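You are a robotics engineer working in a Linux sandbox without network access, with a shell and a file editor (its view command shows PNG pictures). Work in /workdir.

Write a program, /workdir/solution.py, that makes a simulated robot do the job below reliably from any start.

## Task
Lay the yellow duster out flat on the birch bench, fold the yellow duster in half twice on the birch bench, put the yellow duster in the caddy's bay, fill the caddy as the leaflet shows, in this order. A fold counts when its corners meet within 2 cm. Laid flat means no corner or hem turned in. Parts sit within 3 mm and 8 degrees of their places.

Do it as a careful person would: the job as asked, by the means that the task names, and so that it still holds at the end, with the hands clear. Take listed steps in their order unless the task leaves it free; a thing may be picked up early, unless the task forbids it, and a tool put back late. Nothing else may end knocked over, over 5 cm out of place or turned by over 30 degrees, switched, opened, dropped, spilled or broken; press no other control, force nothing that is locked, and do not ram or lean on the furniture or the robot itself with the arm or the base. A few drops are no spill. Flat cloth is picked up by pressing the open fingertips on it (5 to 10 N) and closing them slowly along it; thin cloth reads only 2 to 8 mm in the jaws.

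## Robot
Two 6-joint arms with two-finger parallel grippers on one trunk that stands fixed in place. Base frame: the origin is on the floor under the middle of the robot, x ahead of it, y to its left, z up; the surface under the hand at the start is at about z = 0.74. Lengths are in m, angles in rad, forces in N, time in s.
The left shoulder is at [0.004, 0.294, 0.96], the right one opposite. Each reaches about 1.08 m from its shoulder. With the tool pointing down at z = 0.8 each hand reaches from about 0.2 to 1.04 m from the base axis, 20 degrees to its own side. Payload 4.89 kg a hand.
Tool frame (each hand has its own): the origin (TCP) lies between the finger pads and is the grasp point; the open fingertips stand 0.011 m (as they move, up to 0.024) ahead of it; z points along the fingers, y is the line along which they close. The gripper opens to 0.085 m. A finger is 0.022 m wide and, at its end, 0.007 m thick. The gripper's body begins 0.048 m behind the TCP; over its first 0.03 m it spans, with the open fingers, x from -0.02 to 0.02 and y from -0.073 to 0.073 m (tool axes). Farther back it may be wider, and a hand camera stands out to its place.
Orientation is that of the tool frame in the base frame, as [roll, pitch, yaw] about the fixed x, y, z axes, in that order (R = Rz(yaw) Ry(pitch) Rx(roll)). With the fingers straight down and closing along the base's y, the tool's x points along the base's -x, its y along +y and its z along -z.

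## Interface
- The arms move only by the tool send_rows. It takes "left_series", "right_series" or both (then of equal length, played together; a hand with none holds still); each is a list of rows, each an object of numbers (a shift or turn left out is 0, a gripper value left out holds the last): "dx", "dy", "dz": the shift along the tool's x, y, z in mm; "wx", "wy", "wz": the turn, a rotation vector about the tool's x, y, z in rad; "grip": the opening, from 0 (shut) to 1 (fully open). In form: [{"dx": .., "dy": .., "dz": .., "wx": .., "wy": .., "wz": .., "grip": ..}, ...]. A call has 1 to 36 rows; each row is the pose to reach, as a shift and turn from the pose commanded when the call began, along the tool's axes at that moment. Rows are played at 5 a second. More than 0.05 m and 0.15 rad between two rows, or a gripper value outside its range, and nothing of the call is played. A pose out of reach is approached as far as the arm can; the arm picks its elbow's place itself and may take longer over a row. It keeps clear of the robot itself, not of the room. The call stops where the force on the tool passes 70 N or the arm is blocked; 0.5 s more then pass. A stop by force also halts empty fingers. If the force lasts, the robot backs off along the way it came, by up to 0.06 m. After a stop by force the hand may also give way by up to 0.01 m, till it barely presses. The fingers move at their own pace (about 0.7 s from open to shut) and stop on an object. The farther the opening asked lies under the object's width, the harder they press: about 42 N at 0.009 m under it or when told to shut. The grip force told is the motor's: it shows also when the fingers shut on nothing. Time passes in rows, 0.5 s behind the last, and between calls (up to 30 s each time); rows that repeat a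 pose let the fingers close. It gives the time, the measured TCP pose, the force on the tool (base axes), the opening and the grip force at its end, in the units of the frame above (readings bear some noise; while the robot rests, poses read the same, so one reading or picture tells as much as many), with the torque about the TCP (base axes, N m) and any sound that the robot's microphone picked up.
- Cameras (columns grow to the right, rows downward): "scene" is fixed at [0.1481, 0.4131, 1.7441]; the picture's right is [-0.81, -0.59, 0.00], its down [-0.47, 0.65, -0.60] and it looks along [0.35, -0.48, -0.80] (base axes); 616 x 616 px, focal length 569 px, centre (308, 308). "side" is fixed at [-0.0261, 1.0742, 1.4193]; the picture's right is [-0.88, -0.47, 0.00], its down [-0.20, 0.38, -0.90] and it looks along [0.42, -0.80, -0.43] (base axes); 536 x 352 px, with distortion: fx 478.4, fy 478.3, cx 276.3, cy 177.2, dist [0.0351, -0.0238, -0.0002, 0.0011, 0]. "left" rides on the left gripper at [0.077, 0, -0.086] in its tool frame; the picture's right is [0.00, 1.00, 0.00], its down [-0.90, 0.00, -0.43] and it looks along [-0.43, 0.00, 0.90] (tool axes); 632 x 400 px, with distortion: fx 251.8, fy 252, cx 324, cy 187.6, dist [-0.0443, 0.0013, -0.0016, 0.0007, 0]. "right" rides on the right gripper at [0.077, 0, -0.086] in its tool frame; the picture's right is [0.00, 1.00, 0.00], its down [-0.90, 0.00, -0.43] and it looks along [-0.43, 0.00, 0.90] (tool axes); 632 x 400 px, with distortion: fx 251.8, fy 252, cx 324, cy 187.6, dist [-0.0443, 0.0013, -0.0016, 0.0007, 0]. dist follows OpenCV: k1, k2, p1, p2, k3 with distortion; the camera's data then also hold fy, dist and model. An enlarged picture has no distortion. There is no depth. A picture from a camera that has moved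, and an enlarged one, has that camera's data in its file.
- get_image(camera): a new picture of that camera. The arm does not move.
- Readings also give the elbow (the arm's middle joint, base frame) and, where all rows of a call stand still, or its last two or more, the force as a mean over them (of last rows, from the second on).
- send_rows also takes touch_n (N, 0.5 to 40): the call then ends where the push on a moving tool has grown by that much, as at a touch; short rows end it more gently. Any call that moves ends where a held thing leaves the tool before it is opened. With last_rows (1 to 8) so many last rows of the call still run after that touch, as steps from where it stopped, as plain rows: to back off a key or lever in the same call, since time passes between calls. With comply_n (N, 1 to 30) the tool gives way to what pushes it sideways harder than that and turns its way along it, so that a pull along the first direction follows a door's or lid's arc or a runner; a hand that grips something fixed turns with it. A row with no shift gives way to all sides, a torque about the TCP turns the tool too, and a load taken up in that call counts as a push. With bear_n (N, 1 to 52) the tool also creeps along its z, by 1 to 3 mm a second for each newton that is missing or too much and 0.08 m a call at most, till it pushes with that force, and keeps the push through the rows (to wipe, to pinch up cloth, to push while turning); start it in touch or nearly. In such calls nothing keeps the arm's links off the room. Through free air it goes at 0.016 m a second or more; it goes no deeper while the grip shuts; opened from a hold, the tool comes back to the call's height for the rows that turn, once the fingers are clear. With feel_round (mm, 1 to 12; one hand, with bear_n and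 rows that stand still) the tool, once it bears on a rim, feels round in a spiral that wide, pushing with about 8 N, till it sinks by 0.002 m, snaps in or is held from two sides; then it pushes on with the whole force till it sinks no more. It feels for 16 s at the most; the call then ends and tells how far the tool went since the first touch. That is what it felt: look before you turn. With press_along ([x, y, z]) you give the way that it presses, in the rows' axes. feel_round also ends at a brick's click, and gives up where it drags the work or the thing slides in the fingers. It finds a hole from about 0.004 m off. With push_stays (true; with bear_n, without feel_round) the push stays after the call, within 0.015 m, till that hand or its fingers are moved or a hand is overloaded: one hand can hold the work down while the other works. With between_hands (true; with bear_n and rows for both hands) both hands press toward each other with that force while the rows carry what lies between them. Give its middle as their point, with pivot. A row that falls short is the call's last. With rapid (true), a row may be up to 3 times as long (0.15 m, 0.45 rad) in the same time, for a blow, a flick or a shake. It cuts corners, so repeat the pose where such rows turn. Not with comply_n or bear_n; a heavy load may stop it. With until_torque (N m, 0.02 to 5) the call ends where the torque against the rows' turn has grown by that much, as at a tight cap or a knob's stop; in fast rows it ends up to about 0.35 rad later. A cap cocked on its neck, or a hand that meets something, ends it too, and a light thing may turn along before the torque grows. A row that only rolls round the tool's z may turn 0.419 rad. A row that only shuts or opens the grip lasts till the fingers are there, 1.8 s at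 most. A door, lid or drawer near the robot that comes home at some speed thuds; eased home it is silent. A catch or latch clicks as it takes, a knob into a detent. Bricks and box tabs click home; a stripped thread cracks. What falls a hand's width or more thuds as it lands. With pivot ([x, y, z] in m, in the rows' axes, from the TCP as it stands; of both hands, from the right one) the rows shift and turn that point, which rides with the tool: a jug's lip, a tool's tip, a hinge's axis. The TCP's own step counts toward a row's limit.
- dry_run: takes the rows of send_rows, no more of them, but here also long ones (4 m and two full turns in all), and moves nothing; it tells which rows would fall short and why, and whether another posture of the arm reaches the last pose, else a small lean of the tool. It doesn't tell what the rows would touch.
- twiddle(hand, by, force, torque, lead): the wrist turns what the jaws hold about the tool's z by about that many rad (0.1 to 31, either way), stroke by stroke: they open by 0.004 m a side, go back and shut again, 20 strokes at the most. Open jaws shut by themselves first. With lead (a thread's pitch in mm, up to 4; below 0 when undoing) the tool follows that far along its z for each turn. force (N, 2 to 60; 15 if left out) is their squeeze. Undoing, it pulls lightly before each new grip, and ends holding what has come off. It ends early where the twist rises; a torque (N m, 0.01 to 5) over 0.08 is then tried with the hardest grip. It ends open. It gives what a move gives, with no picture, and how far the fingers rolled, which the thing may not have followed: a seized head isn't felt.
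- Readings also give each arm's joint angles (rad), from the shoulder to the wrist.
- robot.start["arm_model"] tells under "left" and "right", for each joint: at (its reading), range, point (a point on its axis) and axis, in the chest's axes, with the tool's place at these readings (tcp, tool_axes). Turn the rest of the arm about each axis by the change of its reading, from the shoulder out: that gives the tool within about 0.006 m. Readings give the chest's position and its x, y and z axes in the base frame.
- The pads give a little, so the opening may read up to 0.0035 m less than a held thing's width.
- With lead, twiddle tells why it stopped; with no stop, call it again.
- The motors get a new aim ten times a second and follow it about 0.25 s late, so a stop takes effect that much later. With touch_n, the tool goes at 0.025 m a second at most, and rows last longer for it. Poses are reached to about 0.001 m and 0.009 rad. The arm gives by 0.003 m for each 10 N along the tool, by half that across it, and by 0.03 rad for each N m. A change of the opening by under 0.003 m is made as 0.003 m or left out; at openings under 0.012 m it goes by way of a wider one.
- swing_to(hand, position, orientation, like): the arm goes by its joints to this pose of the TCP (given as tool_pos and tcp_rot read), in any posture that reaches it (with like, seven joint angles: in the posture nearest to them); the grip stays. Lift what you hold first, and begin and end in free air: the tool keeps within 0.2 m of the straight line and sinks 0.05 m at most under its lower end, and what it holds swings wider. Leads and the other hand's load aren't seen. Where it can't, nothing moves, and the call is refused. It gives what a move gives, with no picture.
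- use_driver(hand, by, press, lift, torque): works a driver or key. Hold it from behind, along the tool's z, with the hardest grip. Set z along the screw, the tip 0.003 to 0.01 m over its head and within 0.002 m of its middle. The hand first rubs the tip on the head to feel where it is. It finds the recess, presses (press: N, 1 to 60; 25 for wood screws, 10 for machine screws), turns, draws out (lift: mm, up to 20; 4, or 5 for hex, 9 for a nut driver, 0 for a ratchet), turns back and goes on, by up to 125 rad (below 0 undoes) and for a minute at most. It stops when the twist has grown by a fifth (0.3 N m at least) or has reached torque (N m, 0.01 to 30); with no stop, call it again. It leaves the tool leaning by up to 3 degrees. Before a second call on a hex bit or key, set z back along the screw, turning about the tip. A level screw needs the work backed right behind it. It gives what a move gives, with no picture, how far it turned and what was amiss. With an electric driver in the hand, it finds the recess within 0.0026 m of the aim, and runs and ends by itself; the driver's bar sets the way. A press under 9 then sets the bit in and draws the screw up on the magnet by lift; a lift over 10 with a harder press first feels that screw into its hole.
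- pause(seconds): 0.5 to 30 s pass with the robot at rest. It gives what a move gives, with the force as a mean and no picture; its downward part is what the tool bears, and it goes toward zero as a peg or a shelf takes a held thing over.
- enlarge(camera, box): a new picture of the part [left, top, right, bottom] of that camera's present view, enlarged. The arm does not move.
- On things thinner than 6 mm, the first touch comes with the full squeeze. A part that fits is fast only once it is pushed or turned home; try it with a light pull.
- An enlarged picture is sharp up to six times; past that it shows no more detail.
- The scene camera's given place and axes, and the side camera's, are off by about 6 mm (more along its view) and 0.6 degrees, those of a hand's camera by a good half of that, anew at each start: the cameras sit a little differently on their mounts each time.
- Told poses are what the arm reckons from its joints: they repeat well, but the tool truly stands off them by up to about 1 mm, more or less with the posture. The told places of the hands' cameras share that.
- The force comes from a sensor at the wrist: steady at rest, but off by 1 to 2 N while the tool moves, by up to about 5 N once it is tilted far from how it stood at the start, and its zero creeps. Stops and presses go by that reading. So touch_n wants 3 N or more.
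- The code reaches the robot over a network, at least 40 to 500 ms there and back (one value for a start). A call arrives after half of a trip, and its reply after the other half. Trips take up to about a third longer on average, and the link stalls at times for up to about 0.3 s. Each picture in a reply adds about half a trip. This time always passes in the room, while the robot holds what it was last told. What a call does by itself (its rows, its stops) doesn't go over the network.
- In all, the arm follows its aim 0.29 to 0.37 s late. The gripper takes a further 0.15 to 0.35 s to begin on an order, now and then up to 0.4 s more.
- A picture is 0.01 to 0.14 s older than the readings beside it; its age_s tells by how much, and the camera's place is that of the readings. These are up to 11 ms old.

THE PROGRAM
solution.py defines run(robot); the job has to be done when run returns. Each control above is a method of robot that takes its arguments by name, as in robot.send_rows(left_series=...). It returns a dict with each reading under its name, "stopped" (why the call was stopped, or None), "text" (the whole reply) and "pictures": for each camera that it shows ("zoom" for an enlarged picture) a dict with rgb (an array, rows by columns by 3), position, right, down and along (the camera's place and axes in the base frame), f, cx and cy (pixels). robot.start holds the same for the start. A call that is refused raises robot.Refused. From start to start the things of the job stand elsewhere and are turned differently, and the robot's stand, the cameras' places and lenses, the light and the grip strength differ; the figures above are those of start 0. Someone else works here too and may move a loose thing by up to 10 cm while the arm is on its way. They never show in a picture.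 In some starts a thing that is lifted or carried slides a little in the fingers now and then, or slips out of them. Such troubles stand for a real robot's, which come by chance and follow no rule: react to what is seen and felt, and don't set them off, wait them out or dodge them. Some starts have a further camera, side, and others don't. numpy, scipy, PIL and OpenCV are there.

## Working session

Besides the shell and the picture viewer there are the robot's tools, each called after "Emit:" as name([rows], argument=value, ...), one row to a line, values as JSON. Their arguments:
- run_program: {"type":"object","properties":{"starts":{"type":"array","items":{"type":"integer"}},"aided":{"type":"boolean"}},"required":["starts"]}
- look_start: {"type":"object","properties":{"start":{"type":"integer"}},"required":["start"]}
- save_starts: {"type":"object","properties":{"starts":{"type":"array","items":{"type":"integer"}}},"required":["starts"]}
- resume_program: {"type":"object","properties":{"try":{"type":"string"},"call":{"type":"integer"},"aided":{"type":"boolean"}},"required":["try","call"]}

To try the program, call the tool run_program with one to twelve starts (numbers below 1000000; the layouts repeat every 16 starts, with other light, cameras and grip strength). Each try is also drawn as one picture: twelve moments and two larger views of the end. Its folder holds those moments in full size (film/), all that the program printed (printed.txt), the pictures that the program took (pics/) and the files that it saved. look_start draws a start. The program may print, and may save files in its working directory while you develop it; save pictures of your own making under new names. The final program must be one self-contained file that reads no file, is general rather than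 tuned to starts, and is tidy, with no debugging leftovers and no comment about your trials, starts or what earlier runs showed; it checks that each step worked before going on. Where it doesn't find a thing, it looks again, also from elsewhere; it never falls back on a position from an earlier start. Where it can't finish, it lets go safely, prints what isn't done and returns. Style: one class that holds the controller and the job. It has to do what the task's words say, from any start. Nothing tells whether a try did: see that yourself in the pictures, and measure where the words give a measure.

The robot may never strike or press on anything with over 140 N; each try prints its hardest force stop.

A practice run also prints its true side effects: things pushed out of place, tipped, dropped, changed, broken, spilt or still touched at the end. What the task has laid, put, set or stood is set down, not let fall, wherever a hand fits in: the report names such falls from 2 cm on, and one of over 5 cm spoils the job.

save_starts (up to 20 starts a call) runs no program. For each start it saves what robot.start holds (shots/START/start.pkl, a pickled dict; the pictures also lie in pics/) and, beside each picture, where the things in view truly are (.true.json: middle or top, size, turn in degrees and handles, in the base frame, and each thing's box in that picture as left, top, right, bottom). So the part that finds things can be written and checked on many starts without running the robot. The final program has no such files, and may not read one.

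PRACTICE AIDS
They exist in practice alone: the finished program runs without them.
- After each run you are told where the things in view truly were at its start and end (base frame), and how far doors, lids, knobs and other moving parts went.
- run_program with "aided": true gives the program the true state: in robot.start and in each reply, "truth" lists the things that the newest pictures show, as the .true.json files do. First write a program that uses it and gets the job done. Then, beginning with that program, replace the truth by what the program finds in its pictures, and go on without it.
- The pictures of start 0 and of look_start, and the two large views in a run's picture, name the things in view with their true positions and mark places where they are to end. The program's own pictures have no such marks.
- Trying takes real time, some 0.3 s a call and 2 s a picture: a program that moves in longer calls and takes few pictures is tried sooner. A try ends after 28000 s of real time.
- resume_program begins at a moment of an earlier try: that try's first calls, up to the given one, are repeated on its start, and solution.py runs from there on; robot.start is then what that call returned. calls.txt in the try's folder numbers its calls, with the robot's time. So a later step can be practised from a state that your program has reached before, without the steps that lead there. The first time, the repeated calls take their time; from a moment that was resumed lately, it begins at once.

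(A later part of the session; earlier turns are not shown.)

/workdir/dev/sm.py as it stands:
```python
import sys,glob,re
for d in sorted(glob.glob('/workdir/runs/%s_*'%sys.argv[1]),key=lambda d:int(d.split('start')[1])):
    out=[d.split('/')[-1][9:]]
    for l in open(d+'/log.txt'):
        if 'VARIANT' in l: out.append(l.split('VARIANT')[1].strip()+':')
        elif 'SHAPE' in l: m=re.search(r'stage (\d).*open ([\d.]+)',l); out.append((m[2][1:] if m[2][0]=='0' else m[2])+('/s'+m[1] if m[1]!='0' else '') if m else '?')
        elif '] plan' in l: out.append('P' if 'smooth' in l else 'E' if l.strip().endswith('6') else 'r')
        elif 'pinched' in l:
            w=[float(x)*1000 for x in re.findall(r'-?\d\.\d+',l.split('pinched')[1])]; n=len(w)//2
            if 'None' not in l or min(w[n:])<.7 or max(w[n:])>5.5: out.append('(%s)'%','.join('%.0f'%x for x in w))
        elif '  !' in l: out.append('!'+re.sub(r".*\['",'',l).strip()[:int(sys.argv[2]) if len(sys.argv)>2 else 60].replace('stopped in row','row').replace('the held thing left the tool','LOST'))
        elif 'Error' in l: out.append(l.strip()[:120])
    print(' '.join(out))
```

```bash
cd /workdir/dev; python sm.py 028; wc -l src/*; cat src/60_cloth.py
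```

```text
0 p A 0.04: .29 E .43 E (0,2,0,2) .82 E (2,8,2,8) .97 P .98 E .50/s1 E .50 E .49 E .49
1 sp B 0.04: .28 E .75 E .81 E .82 E .97 P .98 E .51/s1 E .35/s2 E .33 E .36
2 p A 0.03: .28 E (2,0,2,0) .53 E .53 E .77 E .97 P .97 E .52/s1 E .36/s2 E .41
3 sp B 0.03: .25 E .58 E .81 E .97 P .98 E .55/s1 E !row 5 (right hand): LOST; (2,0,2,0) .60 E .95 P .96 E .95
4 p B 0.04: .23 E (8,2,6,2) .73 E .97 P .97 E .52/s1 E .27/s2 E .27 E .37 E .44
5 sp A 0.04: .29 E (10,6,10,2) .86 E .94 P .98 E !right hand out of reach, approached as far as the arm can: r .52/s1 E .32/s2 E !row 12 (left hand): LOST; (7,2,7,2) .58 E .97 P .98 E !right hand out of reach, approached as far as the arm can: r .49/s1 E .31/s2
7 p B 0.03: .32 E .87 E .97 P .98 E (0,1,0,0) .52/s1 E .32/s2 E .38 E .61 E .90
8 sp A 0.03: .27 E .55 E .79 E .95 P .97 E !row 6 (right hand): LOST; (0,0) .49/s1 E .33/s2 E .41 E .29
10 sp B 0.04: .29 E (2,8,2,8) ![32 78]    ! send_rows ["left hand out of reach, approached  raise RuntimeError("the duster isn't to be seen") RuntimeError: the duster isn't to be seen
13 p A 0.04: .31 E (8,2,9,2) !row 10 (left hand): LOST; (8,8) (7,8) !row 6 (left hand): LOST;  .72 E .98 P !row 4 (left hand): LOST;  .98 E .52/s1 E .30/s2 E !row 6 (right hand): LOST; (2,7,2,0) .57 E .95 P .97 E .53/s1
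14 p B 0.03: .29 E .78 E .77 E .95 P .97 E .53/s1 E !row 12 (left hand): LOST; .22/s2 E .35 E .71 E .70
15 sp A 0.03: .29 E .94 P .97 E .52/s1 E !right hand out of reach, approached as far as the arm can: r .30/s2 E !row 5 (left hand): LOST;  (0,3,0,2) .59 E .94 P .98 E .52/s1 E !right hand out of reach, approached as far as the arm can: r .31/s2
   23 src/00_head.py
  154 src/10_geom.py
   65 src/20_cam.py
   92 src/25_paint.py
   65 src/27_room.py
  108 src/30_caddy.py
   83 src/35_duster.py
  165 src/40_parts.py
  147 src/50_ctl.py
  196 src/55_room.py
  309 src/60_cloth.py
  278 src/70_fill.py
    4 src/90_run.py
 1689 total

    # ------------------------------------------------------------ carrying cloth

    @staticmethod
    def hands_at(plan, stations):
        """The poses of a plan's hands at stations.

        A station is the place between their fingertips, the heading and length of their line, and their lean backward.
        """
        return {hand: np.array([tip_pose((*((x, y) + side * gap / 2 * way(line)), z), line + plan.twists[hand],
                                         -side * plan.splays[hand] * way(line) - tilt * way(plan.drag), 0)
                                for x, y, z, line, gap, tilt in stations])
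                for hand, side in zip(HANDS, (1, -1)) if hand in plan.pinches}

    @staticmethod
    def laying(plan, gap):
        """The stations of a plan's course, each given by how far it is before and above the end, and by its lean."""
        return [(*(plan.end[:2] - back * way(plan.drag)), plan.end[2] + up, plan.line, gap, tilt) for back, up, tilt in plan.course]

    def pinch_choices(self, hand, holds):
        """Places, poses and costs of the ways in which a hand can pinch at one of these holds (place, yaw, cost)."""
        choices = [(at_height(place, BAY_FLOOR if self.in_bay(place) else BENCH), yaw + turn, cost + abs(lean), lean)
                   for place, yaw, cost in holds for turn in (0, np.pi) for lean in (0, -0.25, 0.25, -0.45, 0.45, -0.6, 0.6, -0.75, 0.75)]
        poses = self.unwound(hand, [tip_pose(place + at_height(0.006 * np.sign(lean) * way(yaw), 0.005 + 0.011 * abs(np.sin(lean))),
                                             yaw, lean * way(yaw), PINCH) for place, yaw, _, lean in choices])
        clear = np.minimum(self.clearance(hand, poses, PINCH), self.clearance(hand, raised(poses, 0.06), PINCH)) > 0.004
        return (np.array([choice[0] for choice in choices])[clear], poses[clear],
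                np.array([choice[2] for choice in choices])[clear])

    def two_hand_plans(self, holds, ends):
        """Ways for the two hands to take cloth by two holds to one of the ends, with their costs.

        An end is the place between the hands, the heading of the drag, that from the first hold to the second, a course and
        a cost. While their fingers close the hands draw nearer, so as not to tug the cloth from under each other.
        """
        for order in ((0, 1), (1, 0)):
            places, poses, costs = zip(*(self.pinch_choices(hand, holds[number]) for hand, number in zip(HANDS, order)))
            if not all(map(len, poses)):
                continue
            between = self.apart(*poses, PINCH, crosswise=True)
            for end, drag, line, course, cost in ends:
                line = line + np.pi * order[1]
                turn = wrap(line - heading(places[0][0] - places[1][0]))
                if abs(turn) > 2.1 or np.sin(line) < -0.3:
                    continue
                left, right = (np.where(np.abs(poses[k][:, 3] + turn - self.pan(hand, end)) < 2.8, costs[k], np.inf)
                               for k, hand in enumerate(HANDS))
                total = left[:, None] + right + 0.2 * abs(turn) + np.where(between > 0.008, -8 * np.minimum(between, 0.04), np.inf)
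                for i, j in zip(*np.unravel_index(np.argsort(total, axis=None)[:8], total.shape)):
                    pinches, pair = {"left": poses[0][i], "right": poses[1][j]}, np.array([places[0][i], places[1][j]])
                    closing = at_height(across(way([pose[3] for pose in pinches.values()])), 0)
                    nearer = np.clip(length(pair[0] - pair[1]) / 2 - 0.04, 0, PINCH / 2)
                    shifts = nearer * closing * np.sum(closing * unit(pair[::-1] - pair), 1, keepdims=True)
                    span = np.subtract(*(pair + shifts))
                    yield SimpleNamespace(pinches=pinches, shifts=dict(zip(HANDS, shifts)), middle=(pair + shifts).mean(0),
                                          first=heading(span), line=heading(span) + wrap(line - heading(span)), gap=length(span),
                                          end=end, drag=drag, course=course, cost=cost + total[i, j])

    def one_hand_plans(self, holds, ends):
        """Ways for the left hand to take cloth by a hold to one of the ends, whose heading here is the cloth's turn."""
        for (place, pose, cost), (end, drag, turn, course, more) in itertools.product(zip(*self.pinch_choices("left", holds)), ends):
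            if abs(pose[3] + wrap(turn) - self.pan("left", end)) < 2.8:
                yield SimpleNamespace(pinches={"left": pose}, shifts={"left": 0 * UP}, middle=place, first=0, line=wrap(turn), gap=0,
                                      end=end, drag=drag, course=course, cost=cost + more + 0.2 * abs(wrap(turn)) + 0.1 * abs(pose[3]))

    def plan_carry(self, holds, ends):
        """The best way to pinch cloth at one or two holds, lift it and lay it down; or None."""
        plans = self.two_hand_plans(holds, ends) if len(holds) == 2 else self.one_hand_plans(holds[0], ends)
        return next((plan for plan in sorted(plans, key=lambda plan: plan.cost)[:60] if plan.cost < np.inf and self.plan_way(plan)), None)

    @staticmethod
    def spreading(plan):
        """How the hands shift while their fingers open on the cloth, so that the inner ones draw it taut."""
        sides = (1, -1) if len(plan.pinches) == 2 else (0,)
        return {hand: (SPREAD / 2 + 0.003) * at_height(side * way(plan.line), np.sin(plan.splays[hand]))
                for hand, side in zip(plan.pinches, sides)}

    def room_to_lay(self, plan, gap):
        """Whether the hands have room to lay the cloth with this gap between them, and to let it go."""
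        ways = self.hands_at(plan, self.laying(plan, gap))
        opened = {hand: raised(ways[hand][-1], 1, shift - 0.005 * UP) for hand, shift in self.spreading(plan).items()}
        return self.leeway(ways, 0.02).min() > 0.006 and (plan.course[-1][2] or self.leeway(opened, SPREAD).min() > 0.004)

    def plan_way(self, plan):
        """Complete a plan with the hands' way from the pinches to where they lay the cloth; tells whether one is clear."""
        lay = self.laying(plan, plan.gap)
        lifted = np.array([*plan.middle[:2], min(lay[0][2], BENCH + 0.2), plan.first, plan.gap, 0])
        over = np.linspace(lifted, lay[0], 2 + int(abs(plan.line - plan.first) / 0.35))
        plan.twists = {hand: pose[3] - plan.first for hand, pose in plan.pinches.items()}
        for splays in sorted(itertools.product((0, 0.25, 0.5, 0.7), (0, 0.25, 0.45, 0.6)), key=lambda s: abs(s[0] - (0.5 if 's' in self.variant and not plan.course[-1][2] else 0)) + s[1]) if plan.gap else [(0, 0)]:
            plan.splays = dict(zip(HANDS, splays))
            if not self.room_to_lay(plan, plan.gap):
                continue
            for stops in (over, over[1:]):
                ways = {hand: np.vstack([raised(plan.pinches[hand], 1, plan.shifts[hand] + 0.03 * UP), poses])
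                        for hand, poses in self.hands_at(plan, [*stops, *lay[1:]]).items()}
                rows = self.rows_through(ways, 0.24, {hand: poses[0] for hand, poses in ways.items()})
                if self.leeway(rows, 0.012).min() > 0.004:
                    plan.lift = {hand: poses[:1 + len(stops)] for hand, poses in ways.items()}
                    return True
        return False

    def lead(self, goals, speed, **options):
        if stopped := self.move(goals, speed, **options):
            raise RuntimeError(f"the arms were stopped: {stopped}")

    def stroke(self, shifts, openings, force, wait=3, count=9):
        """Press the fingertips on the cloth, and shift the hands while the fingers go from one opening to another."""
        progress = np.array([0] * wait + [*np.linspace(0, 1, count), 1, 1])
        rows = {hand: [raised(self.aim[hand], share, shift) for share in [0, *progress[:-1]]]
                for hand, shift in shifts.items()}
        return self.play(rows, np.interp(progress, (0, 1), openings), bear_n=force)

    def holding(self, hands):
        return [hand for hand in hands if self.width(hand) > 0.0005]

    def pinch(self, plan):
        """Press the open fingertips on the cloth, close them along it and lift it a little; tells whether all hands hold some.

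        A pinch that stays wide has caught a bridge of cloth, which is apt to slip; it is made anew.
        """
        hands = list(plan.pinches)
        self.travel({hand: raised(pose, 0.05) for hand, pose in plan.pinches.items()}, PINCH)
        for slide, force in ((0, 7), (0.004, 9), (-0.003, 6)):
            self.lead({hand: raised(plan.pinches[hand], -slide, unit(plan.shifts[hand])) for hand in hands}, 0.08)
            self.stroke({hand: plan.shifts[hand] for hand in hands}, (PINCH, 0), force, 6)
            low, first = dict(self.aim), [self.width(hand) for hand in hands]
            self.lead({hand: [raised(low[hand], 0.012), *[raised(low[hand], 0.025)] * 2] for hand in hands}, 0.03)
            self.log('pinched', first, [self.width(hand) for hand in hands], None, hands)
            hands = [hand for hand in hands if not 0.0012 < self.width(hand) < (0.012 if slide < 0 or plan.course[-1][2] else 0.0065)]
            if not hands:
                return True
            hands = list(plan.pinches) if slide < 0 else hands
            self.lead({hand: raised(self.aim[hand], -0.023) for hand in hands}, 0.06)
            self.let_go({hand: -plan.shifts[hand] for hand in hands}, 0.07 if slide < 0 else 0.01)
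        return False

    def let_go(self, shifts, rise=0.07):
        """Spread the pinched cloth flat under the fingertips, and lift the hands off it."""
        self.stroke(shifts, (0, SPREAD), 6)
        self.lead({hand: raised(self.aim[hand], rise) for hand in shifts}, 0.1)

    def tips(self, hand):
        return self.aim[hand][:3] + tip_reach(self.opening[hand]) * axes_of(self.aim[hand])[:, 2]

    def stretch(self, plan):
        """Draw the hanging cloth taut between the hands."""
        gaps = [gap for gap in np.arange(plan.gap, min(plan.gap + 0.25, 1.3 * DUSTER), 0.01) if self.room_to_lay(plan, gap)]
        if len(gaps) > 1:
            self.move(self.hands_at(plan, self.laying(plan, max(gaps))[:1]), 0.012, touch_n=3)
            self.log('stretch', plan.gap, max(gaps), length(self.tips("left") - self.tips("right")), self.force('left'), self.force('right'))
            plan.gap = max(length(self.tips("left") - self.tips("right")) - 0.006, plan.gap)
            self.move(self.hands_at(plan, self.laying(plan, plan.gap)[:1]), 0.05)

    def carry(self, plan):
        """Pinch the cloth, lift it, lay it down and let it go; tells whether the hands got hold of it."""
        hands = list(plan.pinches)
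        self.note(pinches=plan.pinches, **getattr(plan, 'notes', {}))
        self.log('plan', 'cost', plan.cost, 'splay', plan.splays, 'first', plan.first, 'line', plan.line, 'drag', plan.drag, plan.end, len(plan.course))
        if not self.pinch(plan):
            return False
        self.peek('pinch')
        self.lead(plan.lift, 0.14)
        if len(self.holding(hands)) == 2:
            self.stretch(plan)
        self.log('hang', [self.width(hand) for hand in hands])
        self.peek('hang')
        stations = self.laying(plan, plan.gap)[1:]
        self.lead(self.hands_at(plan, stations if self.holding(hands) == hands else stations[-2:]), 0.12)
        self.duster, self.spine = plan.end[:2] - 0.4 * min(plan.course[0][1], DUSTER) * way(plan.drag), plan.drag
        self.peek('laid')
        if plan.course[-1][2]:
            self.set_grip(hands, [0.016] * 3)
            self.lead({hand: raised(self.aim[hand], -0.05, axes_of(self.aim[hand])[:, 2]) for hand in hands}, 0.06)
        else:
            self.let_go(self.spreading(plan))
        return True

    # ------------------------------------------------------------ the duster

    def see_duster(self):
        """Find the duster, look at it from four sides and trace it; the caddy is sighted on the way."""
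        for near in (self.duster, *(self.corner + offset for offset in ((0.22, 0.9), (0.22, 0.45), (0.45, 0.9)))):
            self.face("left", at_height(near, BENCH), 0.46)
            grid = plan_grid(near - 0.32, near + 0.32, 0.002)
            cells = grid[largest_patch(ndimage.binary_closing(duster_cover(self.look("left"), grid, BENCH) > 0.4, iterations=2))]
            if len(cells) > 1500:
                break
        else:
            raise RuntimeError("the duster isn't to be seen")
        self.sight_caddy(self.look("left", box_round(on_caddy(self.caddy, DOT_PLACES.mean(0)), (0.15, 0.15, 0))))
        low, high = cells.min(0) - 0.015, cells.max(0) + 0.015
        self.duster = (low + high) / 2
        floor = BAY_FLOOR if self.in_bay(self.duster) else BENCH
        half = (high - low) / 2
        views = self.look_round("left", at_height(self.duster, floor + 0.01), (*half, 0.01), np.clip(2.7 * half.max(), 0.3, 0.43),
                                0.27 * way(np.radians([0, 90, 180, 270])))
        return trace_duster(views, plan_grid(low - 0.01, high + 0.01, 0.001), floor)

    def in_bay(self, places):
        offsets = turned(places - on_caddy(self.caddy, BAY_MIDDLE)[:2], -self.caddy[2])
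        return np.all(np.abs(offsets) < np.add(BAY_HALF, 0.003))

    def lane(self, depth, width):
        """The y of the freest strip of bench of this size along its front edge, rather near the right arm."""
        places = self.corner[1] + np.arange(0.72, 1.12, 0.005)
        strips = places[:, None, None] * (0, 1) + plan_grid((0, -width / 2), (depth + 0.01, width / 2 + 0.001), width / 20).reshape(-1, 2)
        points = at_height(strips + (self.corner[0], 0), BENCH + 0.003)
        gaps = np.min([self.room_gap(points), box_gap(points, at_height(self.caddy, BENCH), self.caddy[2], [*CADDY_HALF, 1])], (0, 2))
        return places[np.argmin(25 * np.maximum(0.045 - gaps, 0) + places)]

    def over_edge(self, hang, width, tilt=0.0):
        """Ends for cloth of this size: it is hung before the bench and drawn up over the edge, which turns its hem out.

        Each is the hands' last place, their course and a cost.
        """
        ends = []
        for short, aside, lean in itertools.product((0, 0.025, 0.05, 0.08), (0, 0.02), (0.2, 0.5)):
            depth = hang + 0.025 - short
            end = (self.corner[0] + depth, self.lane(depth + 0.015, width) + aside, BENCH + 0.006 + 0.01 * tilt)
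            course = [(depth - 0.06, hang + 0.01, lean), (depth + 0.02, hang + 0.01, lean), (depth + 0.02, 0.08, lean),
                      (depth - 0.05, 0.045, max(lean / 2, tilt)), (0.04, 0.022, tilt), (0, 0, tilt)]
            ends.append((np.array(end), course, 15 * short + 10 * aside + lean))
        return ends

    @staticmethod
    def holds_at(duster, point, sense, deeper):
        """Ways to pinch the cloth along its outline, just after a point of that (sense 1) or just before it (-1)."""
        holds = []
        for skip, cost in ((0.01, 0), (0.03, 0.8), (0.05, 1.1)):
            first, last = np.take(duster.outline, sorted(point + sense * round(run / STRIDE) for run in (skip, skip + PINCH)), 0, mode="wrap")
            inward = across(unit(last - first))
            holds += [((first + last) / 2 + (0.012 + deeper + 0.02 * abs(turn)) * inward, heading(inward) + turn, cost + 2 * abs(turn))
                      for turn in (0, -0.4, 0.4)]
        return holds

    def spread(self, duster, deeper):
        """Take the duster by the ends of its best hem and lay it down anew; else pull it to where both hands reach it."""
        for score, first, last in find_hems(duster)[:14]:
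            hang = np.hypot(DUSTER - 0.012, 0.7 * max(DUSTER - length(duster.outline[last] - duster.outline[first]), 0))
            plan = self.plan_carry([self.holds_at(duster, first, 1, deeper), self.holds_at(duster, last, -1, deeper)],
                                   [(end, 0, np.pi / 2, *rest) for end, *rest in self.over_edge(hang, DUSTER + 0.02)])
            self.log('hem', round(score, 3), duster.outline[[first, last]].round(3).tolist(), plan and plan.cost)
            if plan:
                plan.notes = dict(hem=[(duster.outline[first],), (duster.outline[last],)])
                return self.carry(plan)
        angles, inward = corner_angles(duster.outline)
        end = np.array([self.corner[0] + 0.27, self.lane(0.27, 0.2), BENCH + 0.006])
        for point in np.argsort(angles + 30 * duster.thickness)[::4]:
            plan = self.plan_carry([self.holds_at(duster, point, 1, deeper) + self.holds_at(duster, point, -1, deeper)],
                                   [(end, 0, np.pi - inward[point], [(0.18, 0.3, 0), (0.04, 0.022, 0), (0, 0, 0)], 0)])
            if plan:
                return self.carry(plan)
        raise RuntimeError("the duster lies where no hand can take it")

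    def smooth(self, duster):
        """Press the corners of the open duster flat, and draw its near and its far hem taut."""
        corners = four_corners(duster.outline)
        middle = corners.mean(0)
        for first, second in corners[np.argsort(corners[:, 0])].reshape(2, 2, 2):
            along, inward = unit(second - first), unit(2 * middle - first - second)
            holds = [[(place + 0.012 * inward + side * (0.01 + PINCH / 2) * along, heading(inward), 0)]
                     for place, side in ((first, 1), (second, -1))]
            plans = [plan for plan in self.two_hand_plans(holds, [(middle, 0, heading(along), None, 0)]) if plan.cost < np.inf]
            if plans:
                plan = min(plans, key=lambda plan: plan.cost)
                self.travel({hand: raised(pose, 0.03) for hand, pose in plan.pinches.items()}, PINCH)
                self.lead(plan.pinches, 0.08)
                self.stroke({hand: -0.016 * unit(shift) for hand, shift in plan.shifts.items()}, (PINCH, PINCH), 6, 5)
                self.lead({hand: raised(self.aim[hand], 0.04) for hand in HANDS}, 0.1)

    @staticmethod
    def fold_holds(first, second, deeper=0.0):
        """The holds at the two ends of a fold's line."""
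        return [[(place + (0.017 + deeper) * unit(other - place), heading(other - place), 0)]
                for place, other in ((first, second), (second, first))]

    def fold_plan(self, corners, deeper, folds):
        middles = (corners + np.roll(corners, 1, 0)) / 2
        lines = sorted([middles[::2], middles[1::2]], key=lambda line: length(line[1] - line[0]))[:2 - folds]
        ends = [(end, 0, line, *rest) for end, *rest in self.over_edge(DUSTER / 2 + 0.01, DUSTER / (1 + folds) + 0.02, 0.6)[:4]
                for line in (np.pi / 2, -np.pi / 2)]
        plans = [self.plan_carry(self.fold_holds(*line, deeper + 0.003 * folds), ends) for line in lines]
        if folds and not any(plans):
            along = heading(np.subtract(*lines[0]))
            plans = [self.plan_carry([[(lines[0].mean(0), along, 0)]], [(end, drag, line - along, *rest) for end, drag, line, *rest in ends])]
        if not any(plans):
            raise RuntimeError("the hands have no room to fold the duster")
        return min(filter(None, plans), key=lambda plan: plan.cost)

    def fold(self, duster, deeper, folds):
        """Halve the duster, which has so many folds: pinch it at the ends of the new fold, lift it and lay it down."""
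        return self.carry(self.fold_plan(four_corners(duster.outline), deeper, folds))

    def stow(self, duster, deeper, variant):
        """Take the folded duster by its last fold, draw it over the bay's rim and lay it in the bay."""
        corners = four_corners(duster.outline)
        k = np.argmax((corners + np.roll(corners, -1, 0)) @ way(self.spine))
        first, second, third, fourth = np.roll(corners, -k, 0)
        outward, depth = unit(first + second - third - fourth), length(first + second - third - fourth) / 2
        inset = {'A': 0.02, 'B': 0.008}[variant] + deeper
        hang, bay = depth - 0.02, on_caddy(self.caddy, BAY_MIDDLE)[:2]
        ends = [(at_height(bay + (depth / 2 - 0.02) * way(drag), BAY_FLOOR + 0.012), drag, drag + np.pi / 2,
                 [(0.19, hang + 0.03, 0), (0.12, hang - 0.01, 0), (0.06, 0.06, tilt), (0.02, 0.02, tilt), (0, 0, tilt)], -tilt)
                for drag in self.caddy[2] + np.arange(4) * np.pi / 2 for tilt in (0.6, 0.3)]
        plan = self.plan_carry(self.fold_holds(first - inset * outward, second - inset * outward, 0.005), ends)
        if not plan:
            raise RuntimeError("the hands have no room to put the duster in the bay")
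        return self.carry(plan)
```

```bash
cd /workdir/dev; cat e14.py; cat vc.py; cat src/35_duster.py; cat src/devlib.py 2>/dev/null || cat devlib.py
```

```text
def run(robot):
    global PINCH,SPREAD
    k=which_shot(robot); j=shot_dev(robot,k); j.variant,stow,PINCH=dict(l.split(':') for l in open('/workdir/dev/queue.txt').read().split())[str(k)].split(',')
    PINCH=float(PINCH)/1000; SPREAD=PINCH+.01
    pickle.dump(dict(robot.start),open('start.pkl','wb'))
    try:
        j.log('VARIANT',j.variant,stow,PINCH); j.move({h:j.parked(h) for h in HANDS})
        done=0; fails=0; j.calibrate('left'); smoothed=False
        for it in range(30):
            j.tag='it%d'%it
            d=j.see_duster(); T=j.shape_log(d,'%s stage %d'%(j.tag,done))
            ok=[True,T.open>=0.97 and T.half>0.262,T.half<0.04 and T.open>0.44,T.quarter<0.05 and T.open>0.2,T.bay]
            done=next(n for n in (done+1,done,0) if ok[n])
            if done==4 or j.robot.t>(520 if not done else 640): break
            deeper=0.006*(fails%3); j.peeking=done>0
            if done<2 and T.open>0.9 and not smoothed and ('p' in j.variant or not done): j.log('plan smooth'); j.smooth(d); smoothed=True; done=0; continue
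            smoothed=False
            got=j.stow(d,deeper,stow) if done==3 else j.fold(d,deeper,done-1) if done else j.spread(d,deeper)
            fails=0 if got else fails+1
    except Exception as e:
        import traceback; j.log('ERR',traceback.format_exc())
from dv import *
import os
def states(d):
    V=views(d); out=[]
    for v in V: v.__dict__.update(vars(mounted(v,v.mount)))
    for tag in sorted({v.tag for v in V if v.tag[:2] in('it','fo')},key=lambda t:[v.tag for v in V].index(t)):
        W=[v for v in V if v.tag==tag]; f=W[-1].file.replace('view','note')
        out.append((tag,W,pickle.load(open(f,'rb')) if os.path.exists(f) else None))
    return out
def draw(W,note,half=0.19,hems=False):
    t=thing(W[0],'duster'); c=np.array(t['centre'][:2]); g=plan_grid(c-half,c+half,0.001)
    v=W[0]; im=bgr(sample(v.rgb,project(v,at_height(g,0.742))))[::-1,::-1].copy()
    P=lambda p:tuple(np.round((c+half-np.array(p[:2]))*1000-1).astype(int)[::-1])
    try:
        D=trace_duster(W[-4:],g,0.74); o,s=D.outline,D.thickness; im=bgr(sample(W[1].rgb,project(W[1],at_height(g,0.742))))[::-1,::-1].copy() if 0 else im
        for p,e in zip(o,s): cv2.circle(im,P(p),1,(0,255,0) if e<0.0025 else (255,255,0) if e<0.0045 else (255,0,0) if e<0.0085 else (0,0,255),-1)
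        if hems: note=dict(hem=find_hems(D)[0][1],pinches={})
    except Exception as e: print(e)
    for k,p in enumerate(t['own_corners']):
        cv2.circle(im,P(p),5,(255,255,255) if p[2]<0.744 else (255,0,255),1); cv2.putText(im,str(k),tuple(np.array(P(p))+6),0,0.45,(255,255,255),1)
    if note:
        if 'hem' in note: cv2.line(im,P(note['hem'][0][0]),P(note['hem'][1][0]),(0,0,0),1)
        for h,p in note['pinches'].items():
            q=p[:3]+0.022*axes_of(p)[:,2]; y=axes_of(p)[:,1]*0.02; cv2.line(im,P(q-y),P(q+y),(0,0,0),3); cv2.putText(im,h[0],P(q),0,0.5,(0,255,255),1)
    return im,t['lies_open']
if __name__=='__main__':
    ims=[];lab=[]
    for d in sys.argv[2:]:
        last=None
        for tag,W,note in states(d):
            t=thing(W[0],'duster')
            if not t: continue
            last=t['own_corners']
            im,o=draw(W,note); ims.append(im); lab.append(f'{d} {tag} {o}')
    show(ims,int(sys.argv[1]),lab)


# ---------------------------------------------------------------- the duster

DUSTER = 0.275                     # its side
PINCH = 0.04                       # the opening from which the fingers pinch it up
SPREAD = 0.05                      # the opening to which they spread it again
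STRIDE = 0.002                     # between the points of its outline


def duster_cover(view, grid, floor):
    """From 0 to 1: how surely the duster covers each cell of a map of the bench in a view."""
    rgb = sample(view.rgb, project(view, at_height(grid, floor + 0.001)))
    tone = tones(cv2.GaussianBlur(rgb.astype(np.float32), (0, 0), 0.8))
    yellow = tone[..., 2] - tone[..., 1]
    wood = np.percentile(yellow[(rgb.max(-1) > 50) & (tone[..., 1] > 0.1)], 20)
    return np.clip((yellow - wood - 0.1) / 0.4, 0, 1) * (tone[..., 1] > 0) * (rgb.max(-1) > 12)


def trace_duster(views, grid, floor):
    """The duster's outline (anticlockwise), its thickness just inside each point of that, and its map of heights."""
    step = grid[1, 0, 0] - grid[0, 0, 0]
    cover = np.mean([duster_cover(view, grid, floor) for view in views], 0)
    mask = largest_patch(ndimage.binary_opening(cover > 0.5))
    heights, agreement = height_map(views, grid, floor + np.concatenate([np.arange(-2, 12), np.arange(12, 56, 1.5)]) / 1000)
    heights = np.where(agreement > 0.15, heights - floor, 0.02)
    contours = cv2.findContours(np.uint8(mask), cv2.RETR_EXTERNAL, cv2.CHAIN_APPROX_NONE)[0]
    cells = ndimage.gaussian_filter1d(max(contours, key=len)[:, 0, ::-1] * 1.0, 1.5, axis=0, mode="wrap")
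    if np.sum(across(cells) * np.roll(cells, -1, 0)) < 0:
        cells = cells[::-1]
    run = np.concatenate([[0], np.cumsum(length(np.diff(cells, axis=0)))])
    cells = np.stack([np.interp(np.arange(0, run[-1], STRIDE / step), run, column) for column in cells.T], 1)
    inward = way(corner_angles(cells, 0.012)[1])
    thickness = np.median([ndimage.map_coordinates(heights, (cells + inward * depth / step).T, order=0)
                           for depth in (0.005, 0.008, 0.011)], 0)
    return SimpleNamespace(outline=grid[0, 0] + cells * step, thickness=thickness, cells=grid[mask], heights=heights[mask],
                           H=heights, A=agreement, cover=cover)


def corner_angles(outline, span=0.022):
    """The inner angle at each point of an outline, and the heading that halves it."""
    count = round(span / STRIDE)
    ahead, behind = (heading(np.roll(outline, shift, 0) - outline) for shift in (-count, count))
    angles = (behind - ahead) % (2 * np.pi)
    return angles, ahead + angles / 2


def find_hems(duster):
    """Sides of the outline to take the duster by, the most promising first: a score and their first and last point's numbers.

    Its right side is preferred. Laying it down by that turns it a quarter turn, so that one hem after the other is turned out.
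    """
    outline, count = duster.outline, len(duster.outline)
    angles = corner_angles(outline)[0]
    thin = ndimage.uniform_filter1d(np.clip((0.007 - duster.thickness) / 0.004, 0, 1), 21, mode="wrap")
    worth = 0.04 * np.exp(-(np.maximum(angles - 1.6, 0) / 0.6) ** 2) * (1 + thin)
    ends = {*np.flatnonzero((angles == ndimage.minimum_filter1d(angles, 15, mode="wrap")) & (angles < 2.6)), *np.flatnonzero(angles < 3.3)[::12]}
    hems = []
    for first, last in itertools.permutations(ends, 2):
        span = outline[last] - outline[first]
        if 0.12 < length(span) < 1.08 * DUSTER and -0.9 < heading(span) < 2.75:
            side = outline.take(np.arange(first, first + (last - first) % count), 0, mode="wrap")
            bulge = np.max((outline[first] - side) @ across(unit(span)))
            hems.append((length(span) - 1.5 * bulge - 0.1 * max(abs(heading(span)), 0.3) + worth[first] + worth[last], first, last))
    chosen = []
    for score, *pair in sorted(hems, reverse=True):
        if all(length(outline[pair] - outline[others]).max() > 0.025 for _, *others in chosen):
            chosen.append((score, *pair))
    return chosen


def four_corners(outline):
    """Where the sides of a four-sided outline meet, anticlockwise."""
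    slant = np.radians(cv2.minAreaRect(np.float32(outline))[2]) + np.pi / 4
    tips = np.argmax(outline @ way(slant + np.arange(4) * np.pi / 2).T, 0)
    sides = []
    for first, last in zip(tips, np.roll(tips, -1)):
        count = max((last - first) % len(outline), 4)
        points = outline.take(np.arange(first + count // 8, first + count - count // 8), 0, mode="wrap")
        along, place = cv2.fitLine(np.float32(points * 1000), cv2.DIST_L1, 0, 0.01, 0.001).reshape(2, 2)
        sides.append([*across(along), -across(along) @ place / 1000])
    meetings = np.cross(np.roll(sides, 1, 0), sides)
    return meetings[:, :2] / (meetings[:, 2:] + 1e-9)


import pickle, time
np.set_printoptions(precision=4,suppress=True,linewidth=200)
class Spy:
    "wraps the robot: logs calls, keeps the truth"
    def __init__(s,robot):
        s._r=robot; s.start=robot.start; s.Refused=robot.Refused; s.truth=robot.start.get('truth'); s.n=0; s.f=open('log.txt','a',buffering=1); s.t=0
    def __getattr__(s,k):
        f=getattr(s._r,k)
        def g(**kw):
            r=f(**kw); s.n+=1; s.t=r.get('time_s',s.t)
            if r.get('truth'): s.truth=r['truth']
            odd=[l[:170] for l in r['text'].split('\n') if not l.startswith(('left_','right_','chest','time_s','left joints','right joints','taken','stops so far')) and ' times; it has' not in l]
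            if odd and 'changed by as much' not in odd[0]: s.log('   !',k,odd)
            return r
        return g
    def log(s,*a): print(f'[{s.n} {s.t:.0f}]',*a,file=s.f)
    def thing(s,n):
        t=[t for t in (s.truth or []) if n in t['name']]
        return t[0] if t else None
class Dev(CaddyJob):
    def __init__(s,robot,origin=None,call=0):
        spy=Spy(robot); now=dict(robot.start)
        if origin:
            spy.start=pickle.load(open('/workdir/runs/%s/start.pkl'%origin,'rb'))
        else: pickle.dump(dict(robot.start),open('start.pkl','wb'))
        super().__init__(spy); s.k=0; s.log=s.robot.log; s.tag=''
        if origin:
            s.reading.update(now); s.aim={h:s.measured(h) for h in HANDS}; s.opening={h:s.width(h) for h in HANDS}
            import glob
            V=[pickle.load(open(f,'rb')) for f in sorted(glob.glob('/workdir/runs/%s/view*.pkl'%origin))]
            s.restore([v for v in V if v['call']<=call][-1]['state'])
    def restore(s,S):
        s.corner,s.caddy,s.board,s.wood,s.mount=S['corner'],S['caddy'],S['board'],S['wood'],S['mounts']
        s.blocks={k:spatial.ConvexHull(p) for k,p in S['blocks'].items()}
        s.duster,s.spine=S.get('duster'),S.get('spine')
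        for p,q in zip(s.parts,S['parts']): p.foot,p.axis,p.seated=q
    def look(s,hand,at=None):
        v=super().look(hand,at); s.k+=1; v.hand,v.pose,v.opening=hand,s.measured(hand),s.width(hand)
        d={k:x for k,x in vars(v).items() if isinstance(x,(np.ndarray,tuple,str,float)) and (k=='rgb' or np.size(x)<100)}; d['state']=dict(duster=s.duster,spine=s.spine,corner=s.corner,caddy=s.caddy,board=s.board,blocks={k:h.points for k,h in s.blocks.items()},wood=s.wood,mounts=s.mount,parts=[(p.foot,p.axis,p.seated) for p in s.parts])
        d['rgb']=cv2.imencode('.png',v.rgb)[1]; d['truth']=s.robot.truth; d['call']=s.robot.n; d['tag']=s.tag; d['mount']=s.mount[hand]
        pickle.dump(d,open('view%03d.pkl'%s.k,'wb')); return v
    def cl(s,tag=''):
        t=s.robot.thing('duster')
        if t: s.log(tag,'duster',t['own_corners'],t['lies_open'],t['top_z'])
    def st(s,h,tag=''): s.log(tag,h,s.measured(h),'err',(s.measured(h)-s.aim[h])[:3]*1000,'F',s.force(h),'w',s.width(h))
    def note(s,**k):
        pickle.dump(k,open('note%03d.pkl'%s.k,'wb'))
    def film(s,tag):
        if getattr(s,'filming',False):
            for c in ('side','scene'):
                if c in s.robot.start['pictures']:
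                    cv2.imwrite('film%03d_%s.jpg'%(s.robot.n,tag),s.robot.get_image(camera=c)['pictures'][c]['rgb'][...,::-1]); break
    def peek(s,name):
        if not getattr(s,'peeking',False): return
        tag=s.tag; s.tag='p'+name+tag
        for h in HANDS if name!='laid' else ('left',): s.look(h)
        s.tag=tag; t=s.robot.thing('duster')
        if not t: return
        c=np.array(t['own_corners'])
        s.log('PEEK',name,' '.join('%s %s'%(h[0],(length(c-s.tips(h))*1000).round(0)) for h in HANDS),'z',((c[:,2]-BENCH)*1000).round(0))
    def true_room(s):
        T=s.robot.thing; b=np.array(T('bench')['top'][:2]); s.corner=b-np.array(BENCH_SIZE)/2
        c=T('finishing caddy'); bay=np.array(T('bay')['top']); s.caddy=np.array([*c['centre'][:2],heading(bay-c['centre'])-np.pi/2])
        P=s.corner+np.array([[0.48,1.16],[0.47,1.2],[0.43,1.25],[0.35,1.28],[0.32,1.26],[0.29,1.23],[0.28,1.17],[0.35,1.09],[0.41,1.08],[0.45,1.08]])
        s.blocks={'shirt':spatial.ConvexHull(np.vstack([at_height(P,BENCH-0.05),at_height(P,BENCH+0.04),at_height((P+P.mean(0))/2,BENCH+0.08)]))}
        l=T('leaflet')
        if l:
            y=np.radians(l['yaw'])+np.pi/2; c=np.array(l['centre'][:2])
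            s.blocks['leaflet']=spatial.ConvexHull([at_height(c+turned((x,w),y),z) for w in(-.21,.21) for x,z in((-.097,BENCH-.05),(-.097,BENCH+.005),(.097,BENCH-.05),(.097,1.005),(.07,1.005))])
    def true_part(s,p):
        n={'white':'clear'}.get(p.paint,p.paint); T=[t for t in (s.robot.truth or []) if n in t['name'] and t['name'].split()[-1] in('bottle','jar','brush')]
        if not T: return None
        return T[0] if p.foot is None else min(T,key=lambda t:length(np.array(t['centre'])-p.foot))
    def ptext(s,p):
        if p.foot is None: return p.paint[:4]+' NONE'
        t=s.true_part(p); e=(p.foot+p.axis*p.kind.height/2-t['centre'])*1000 if t else np.zeros(3)
        return '%s %.2f e%.1f,%.1f,%.1f t%.0f/%s'%(p.paint[:4],getattr(p,'fit',0),*e,np.degrees(np.arccos(p.axis[2])),t and t['tilt'])
    def parts_log(s,n): s.log('parts',n,s.board,' | '.join(s.ptext(p) for p in s.parts if not p.seated))
    def part_log(s,p,f): s.log('inspect',f,s.ptext(p),p.foot)
    def true_stage(s):
        t=s.robot.thing('duster')
        if not t: return None
        c=np.array(t['own_corners']); d=length(c[:,None]-c[None])
        half=min(max(d[0,1],d[2,3]),max(d[0,3],d[1,2])); inb=s.in_bay(np.array(t['centre'][:2]))
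        return SimpleNamespace(open=t['lies_open'],half=half,quarter=d.max(),top=t['top_z'],bay=inb,cz=c[:,2].max())
    def shape_log(s,d,tag):
        c=four_corners(d.outline); r=cv2.minAreaRect(np.float32(d.outline)); T=s.true_stage()
        s.log('SHAPE',tag,'area %.3f'%(len(d.cells)*1e-6/DUSTER**2),'rect',np.sort(r[1]).round(3),'sides',length(c-np.roll(c,1,0)).round(3),'diag',length(c-np.roll(c,2,0))[:2].round(3),'h98 %.3f'%np.percentile(d.heights,98),
              'TRUE',T and 'open %.2f half %.3f quarter %.3f top %.3f cz %.3f bay %d'%(T.open,T.half,T.quarter,T.top,T.cz,T.bay))
        return T
def shot_dev(robot,k):
    import json,glob
    j=Dev.__new__(Dev); spy=Spy(robot); now=dict(robot.start); spy.start=pickle.load(open(f'/workdir/shots/{k}/start.pkl','rb'))
    CaddyJob.__init__(j,spy); j.k=0; j.log=spy.log; j.tag=''; j.reading.update(now); j.aim={h:j.measured(h) for h in HANDS}; j.opening={h:j.width(h) for h in HANDS}
    T={}
    for f in glob.glob(f'/workdir/shots/{k}/pics/*.true.json'):
        J=json.load(open(f)); J=J if isinstance(J,list) else [v for v in J.values() if isinstance(v,list)][0]
        for t in J: T[t['name']]=t
    spy.truth=list(T.values()); j.true_room(); j.duster=j.corner+(.2,.93); return j
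def pop_variant():
    import os,fcntl
    with open('/workdir/dev/queue.txt','r+') as f:
        fcntl.flock(f,fcntl.LOCK_EX); L=f.read().split('\n'); f.seek(0); f.truncate(); f.write('\n'.join(L[1:])); return L[0]
def which_shot(robot):
    return next(k for k in range(16) if np.allclose(pickle.load(open(f'/workdir/shots/{k}/start.pkl','rb'))['pictures']['left']['position'],robot.start['pictures']['left']['position'],atol=3e-4))
```

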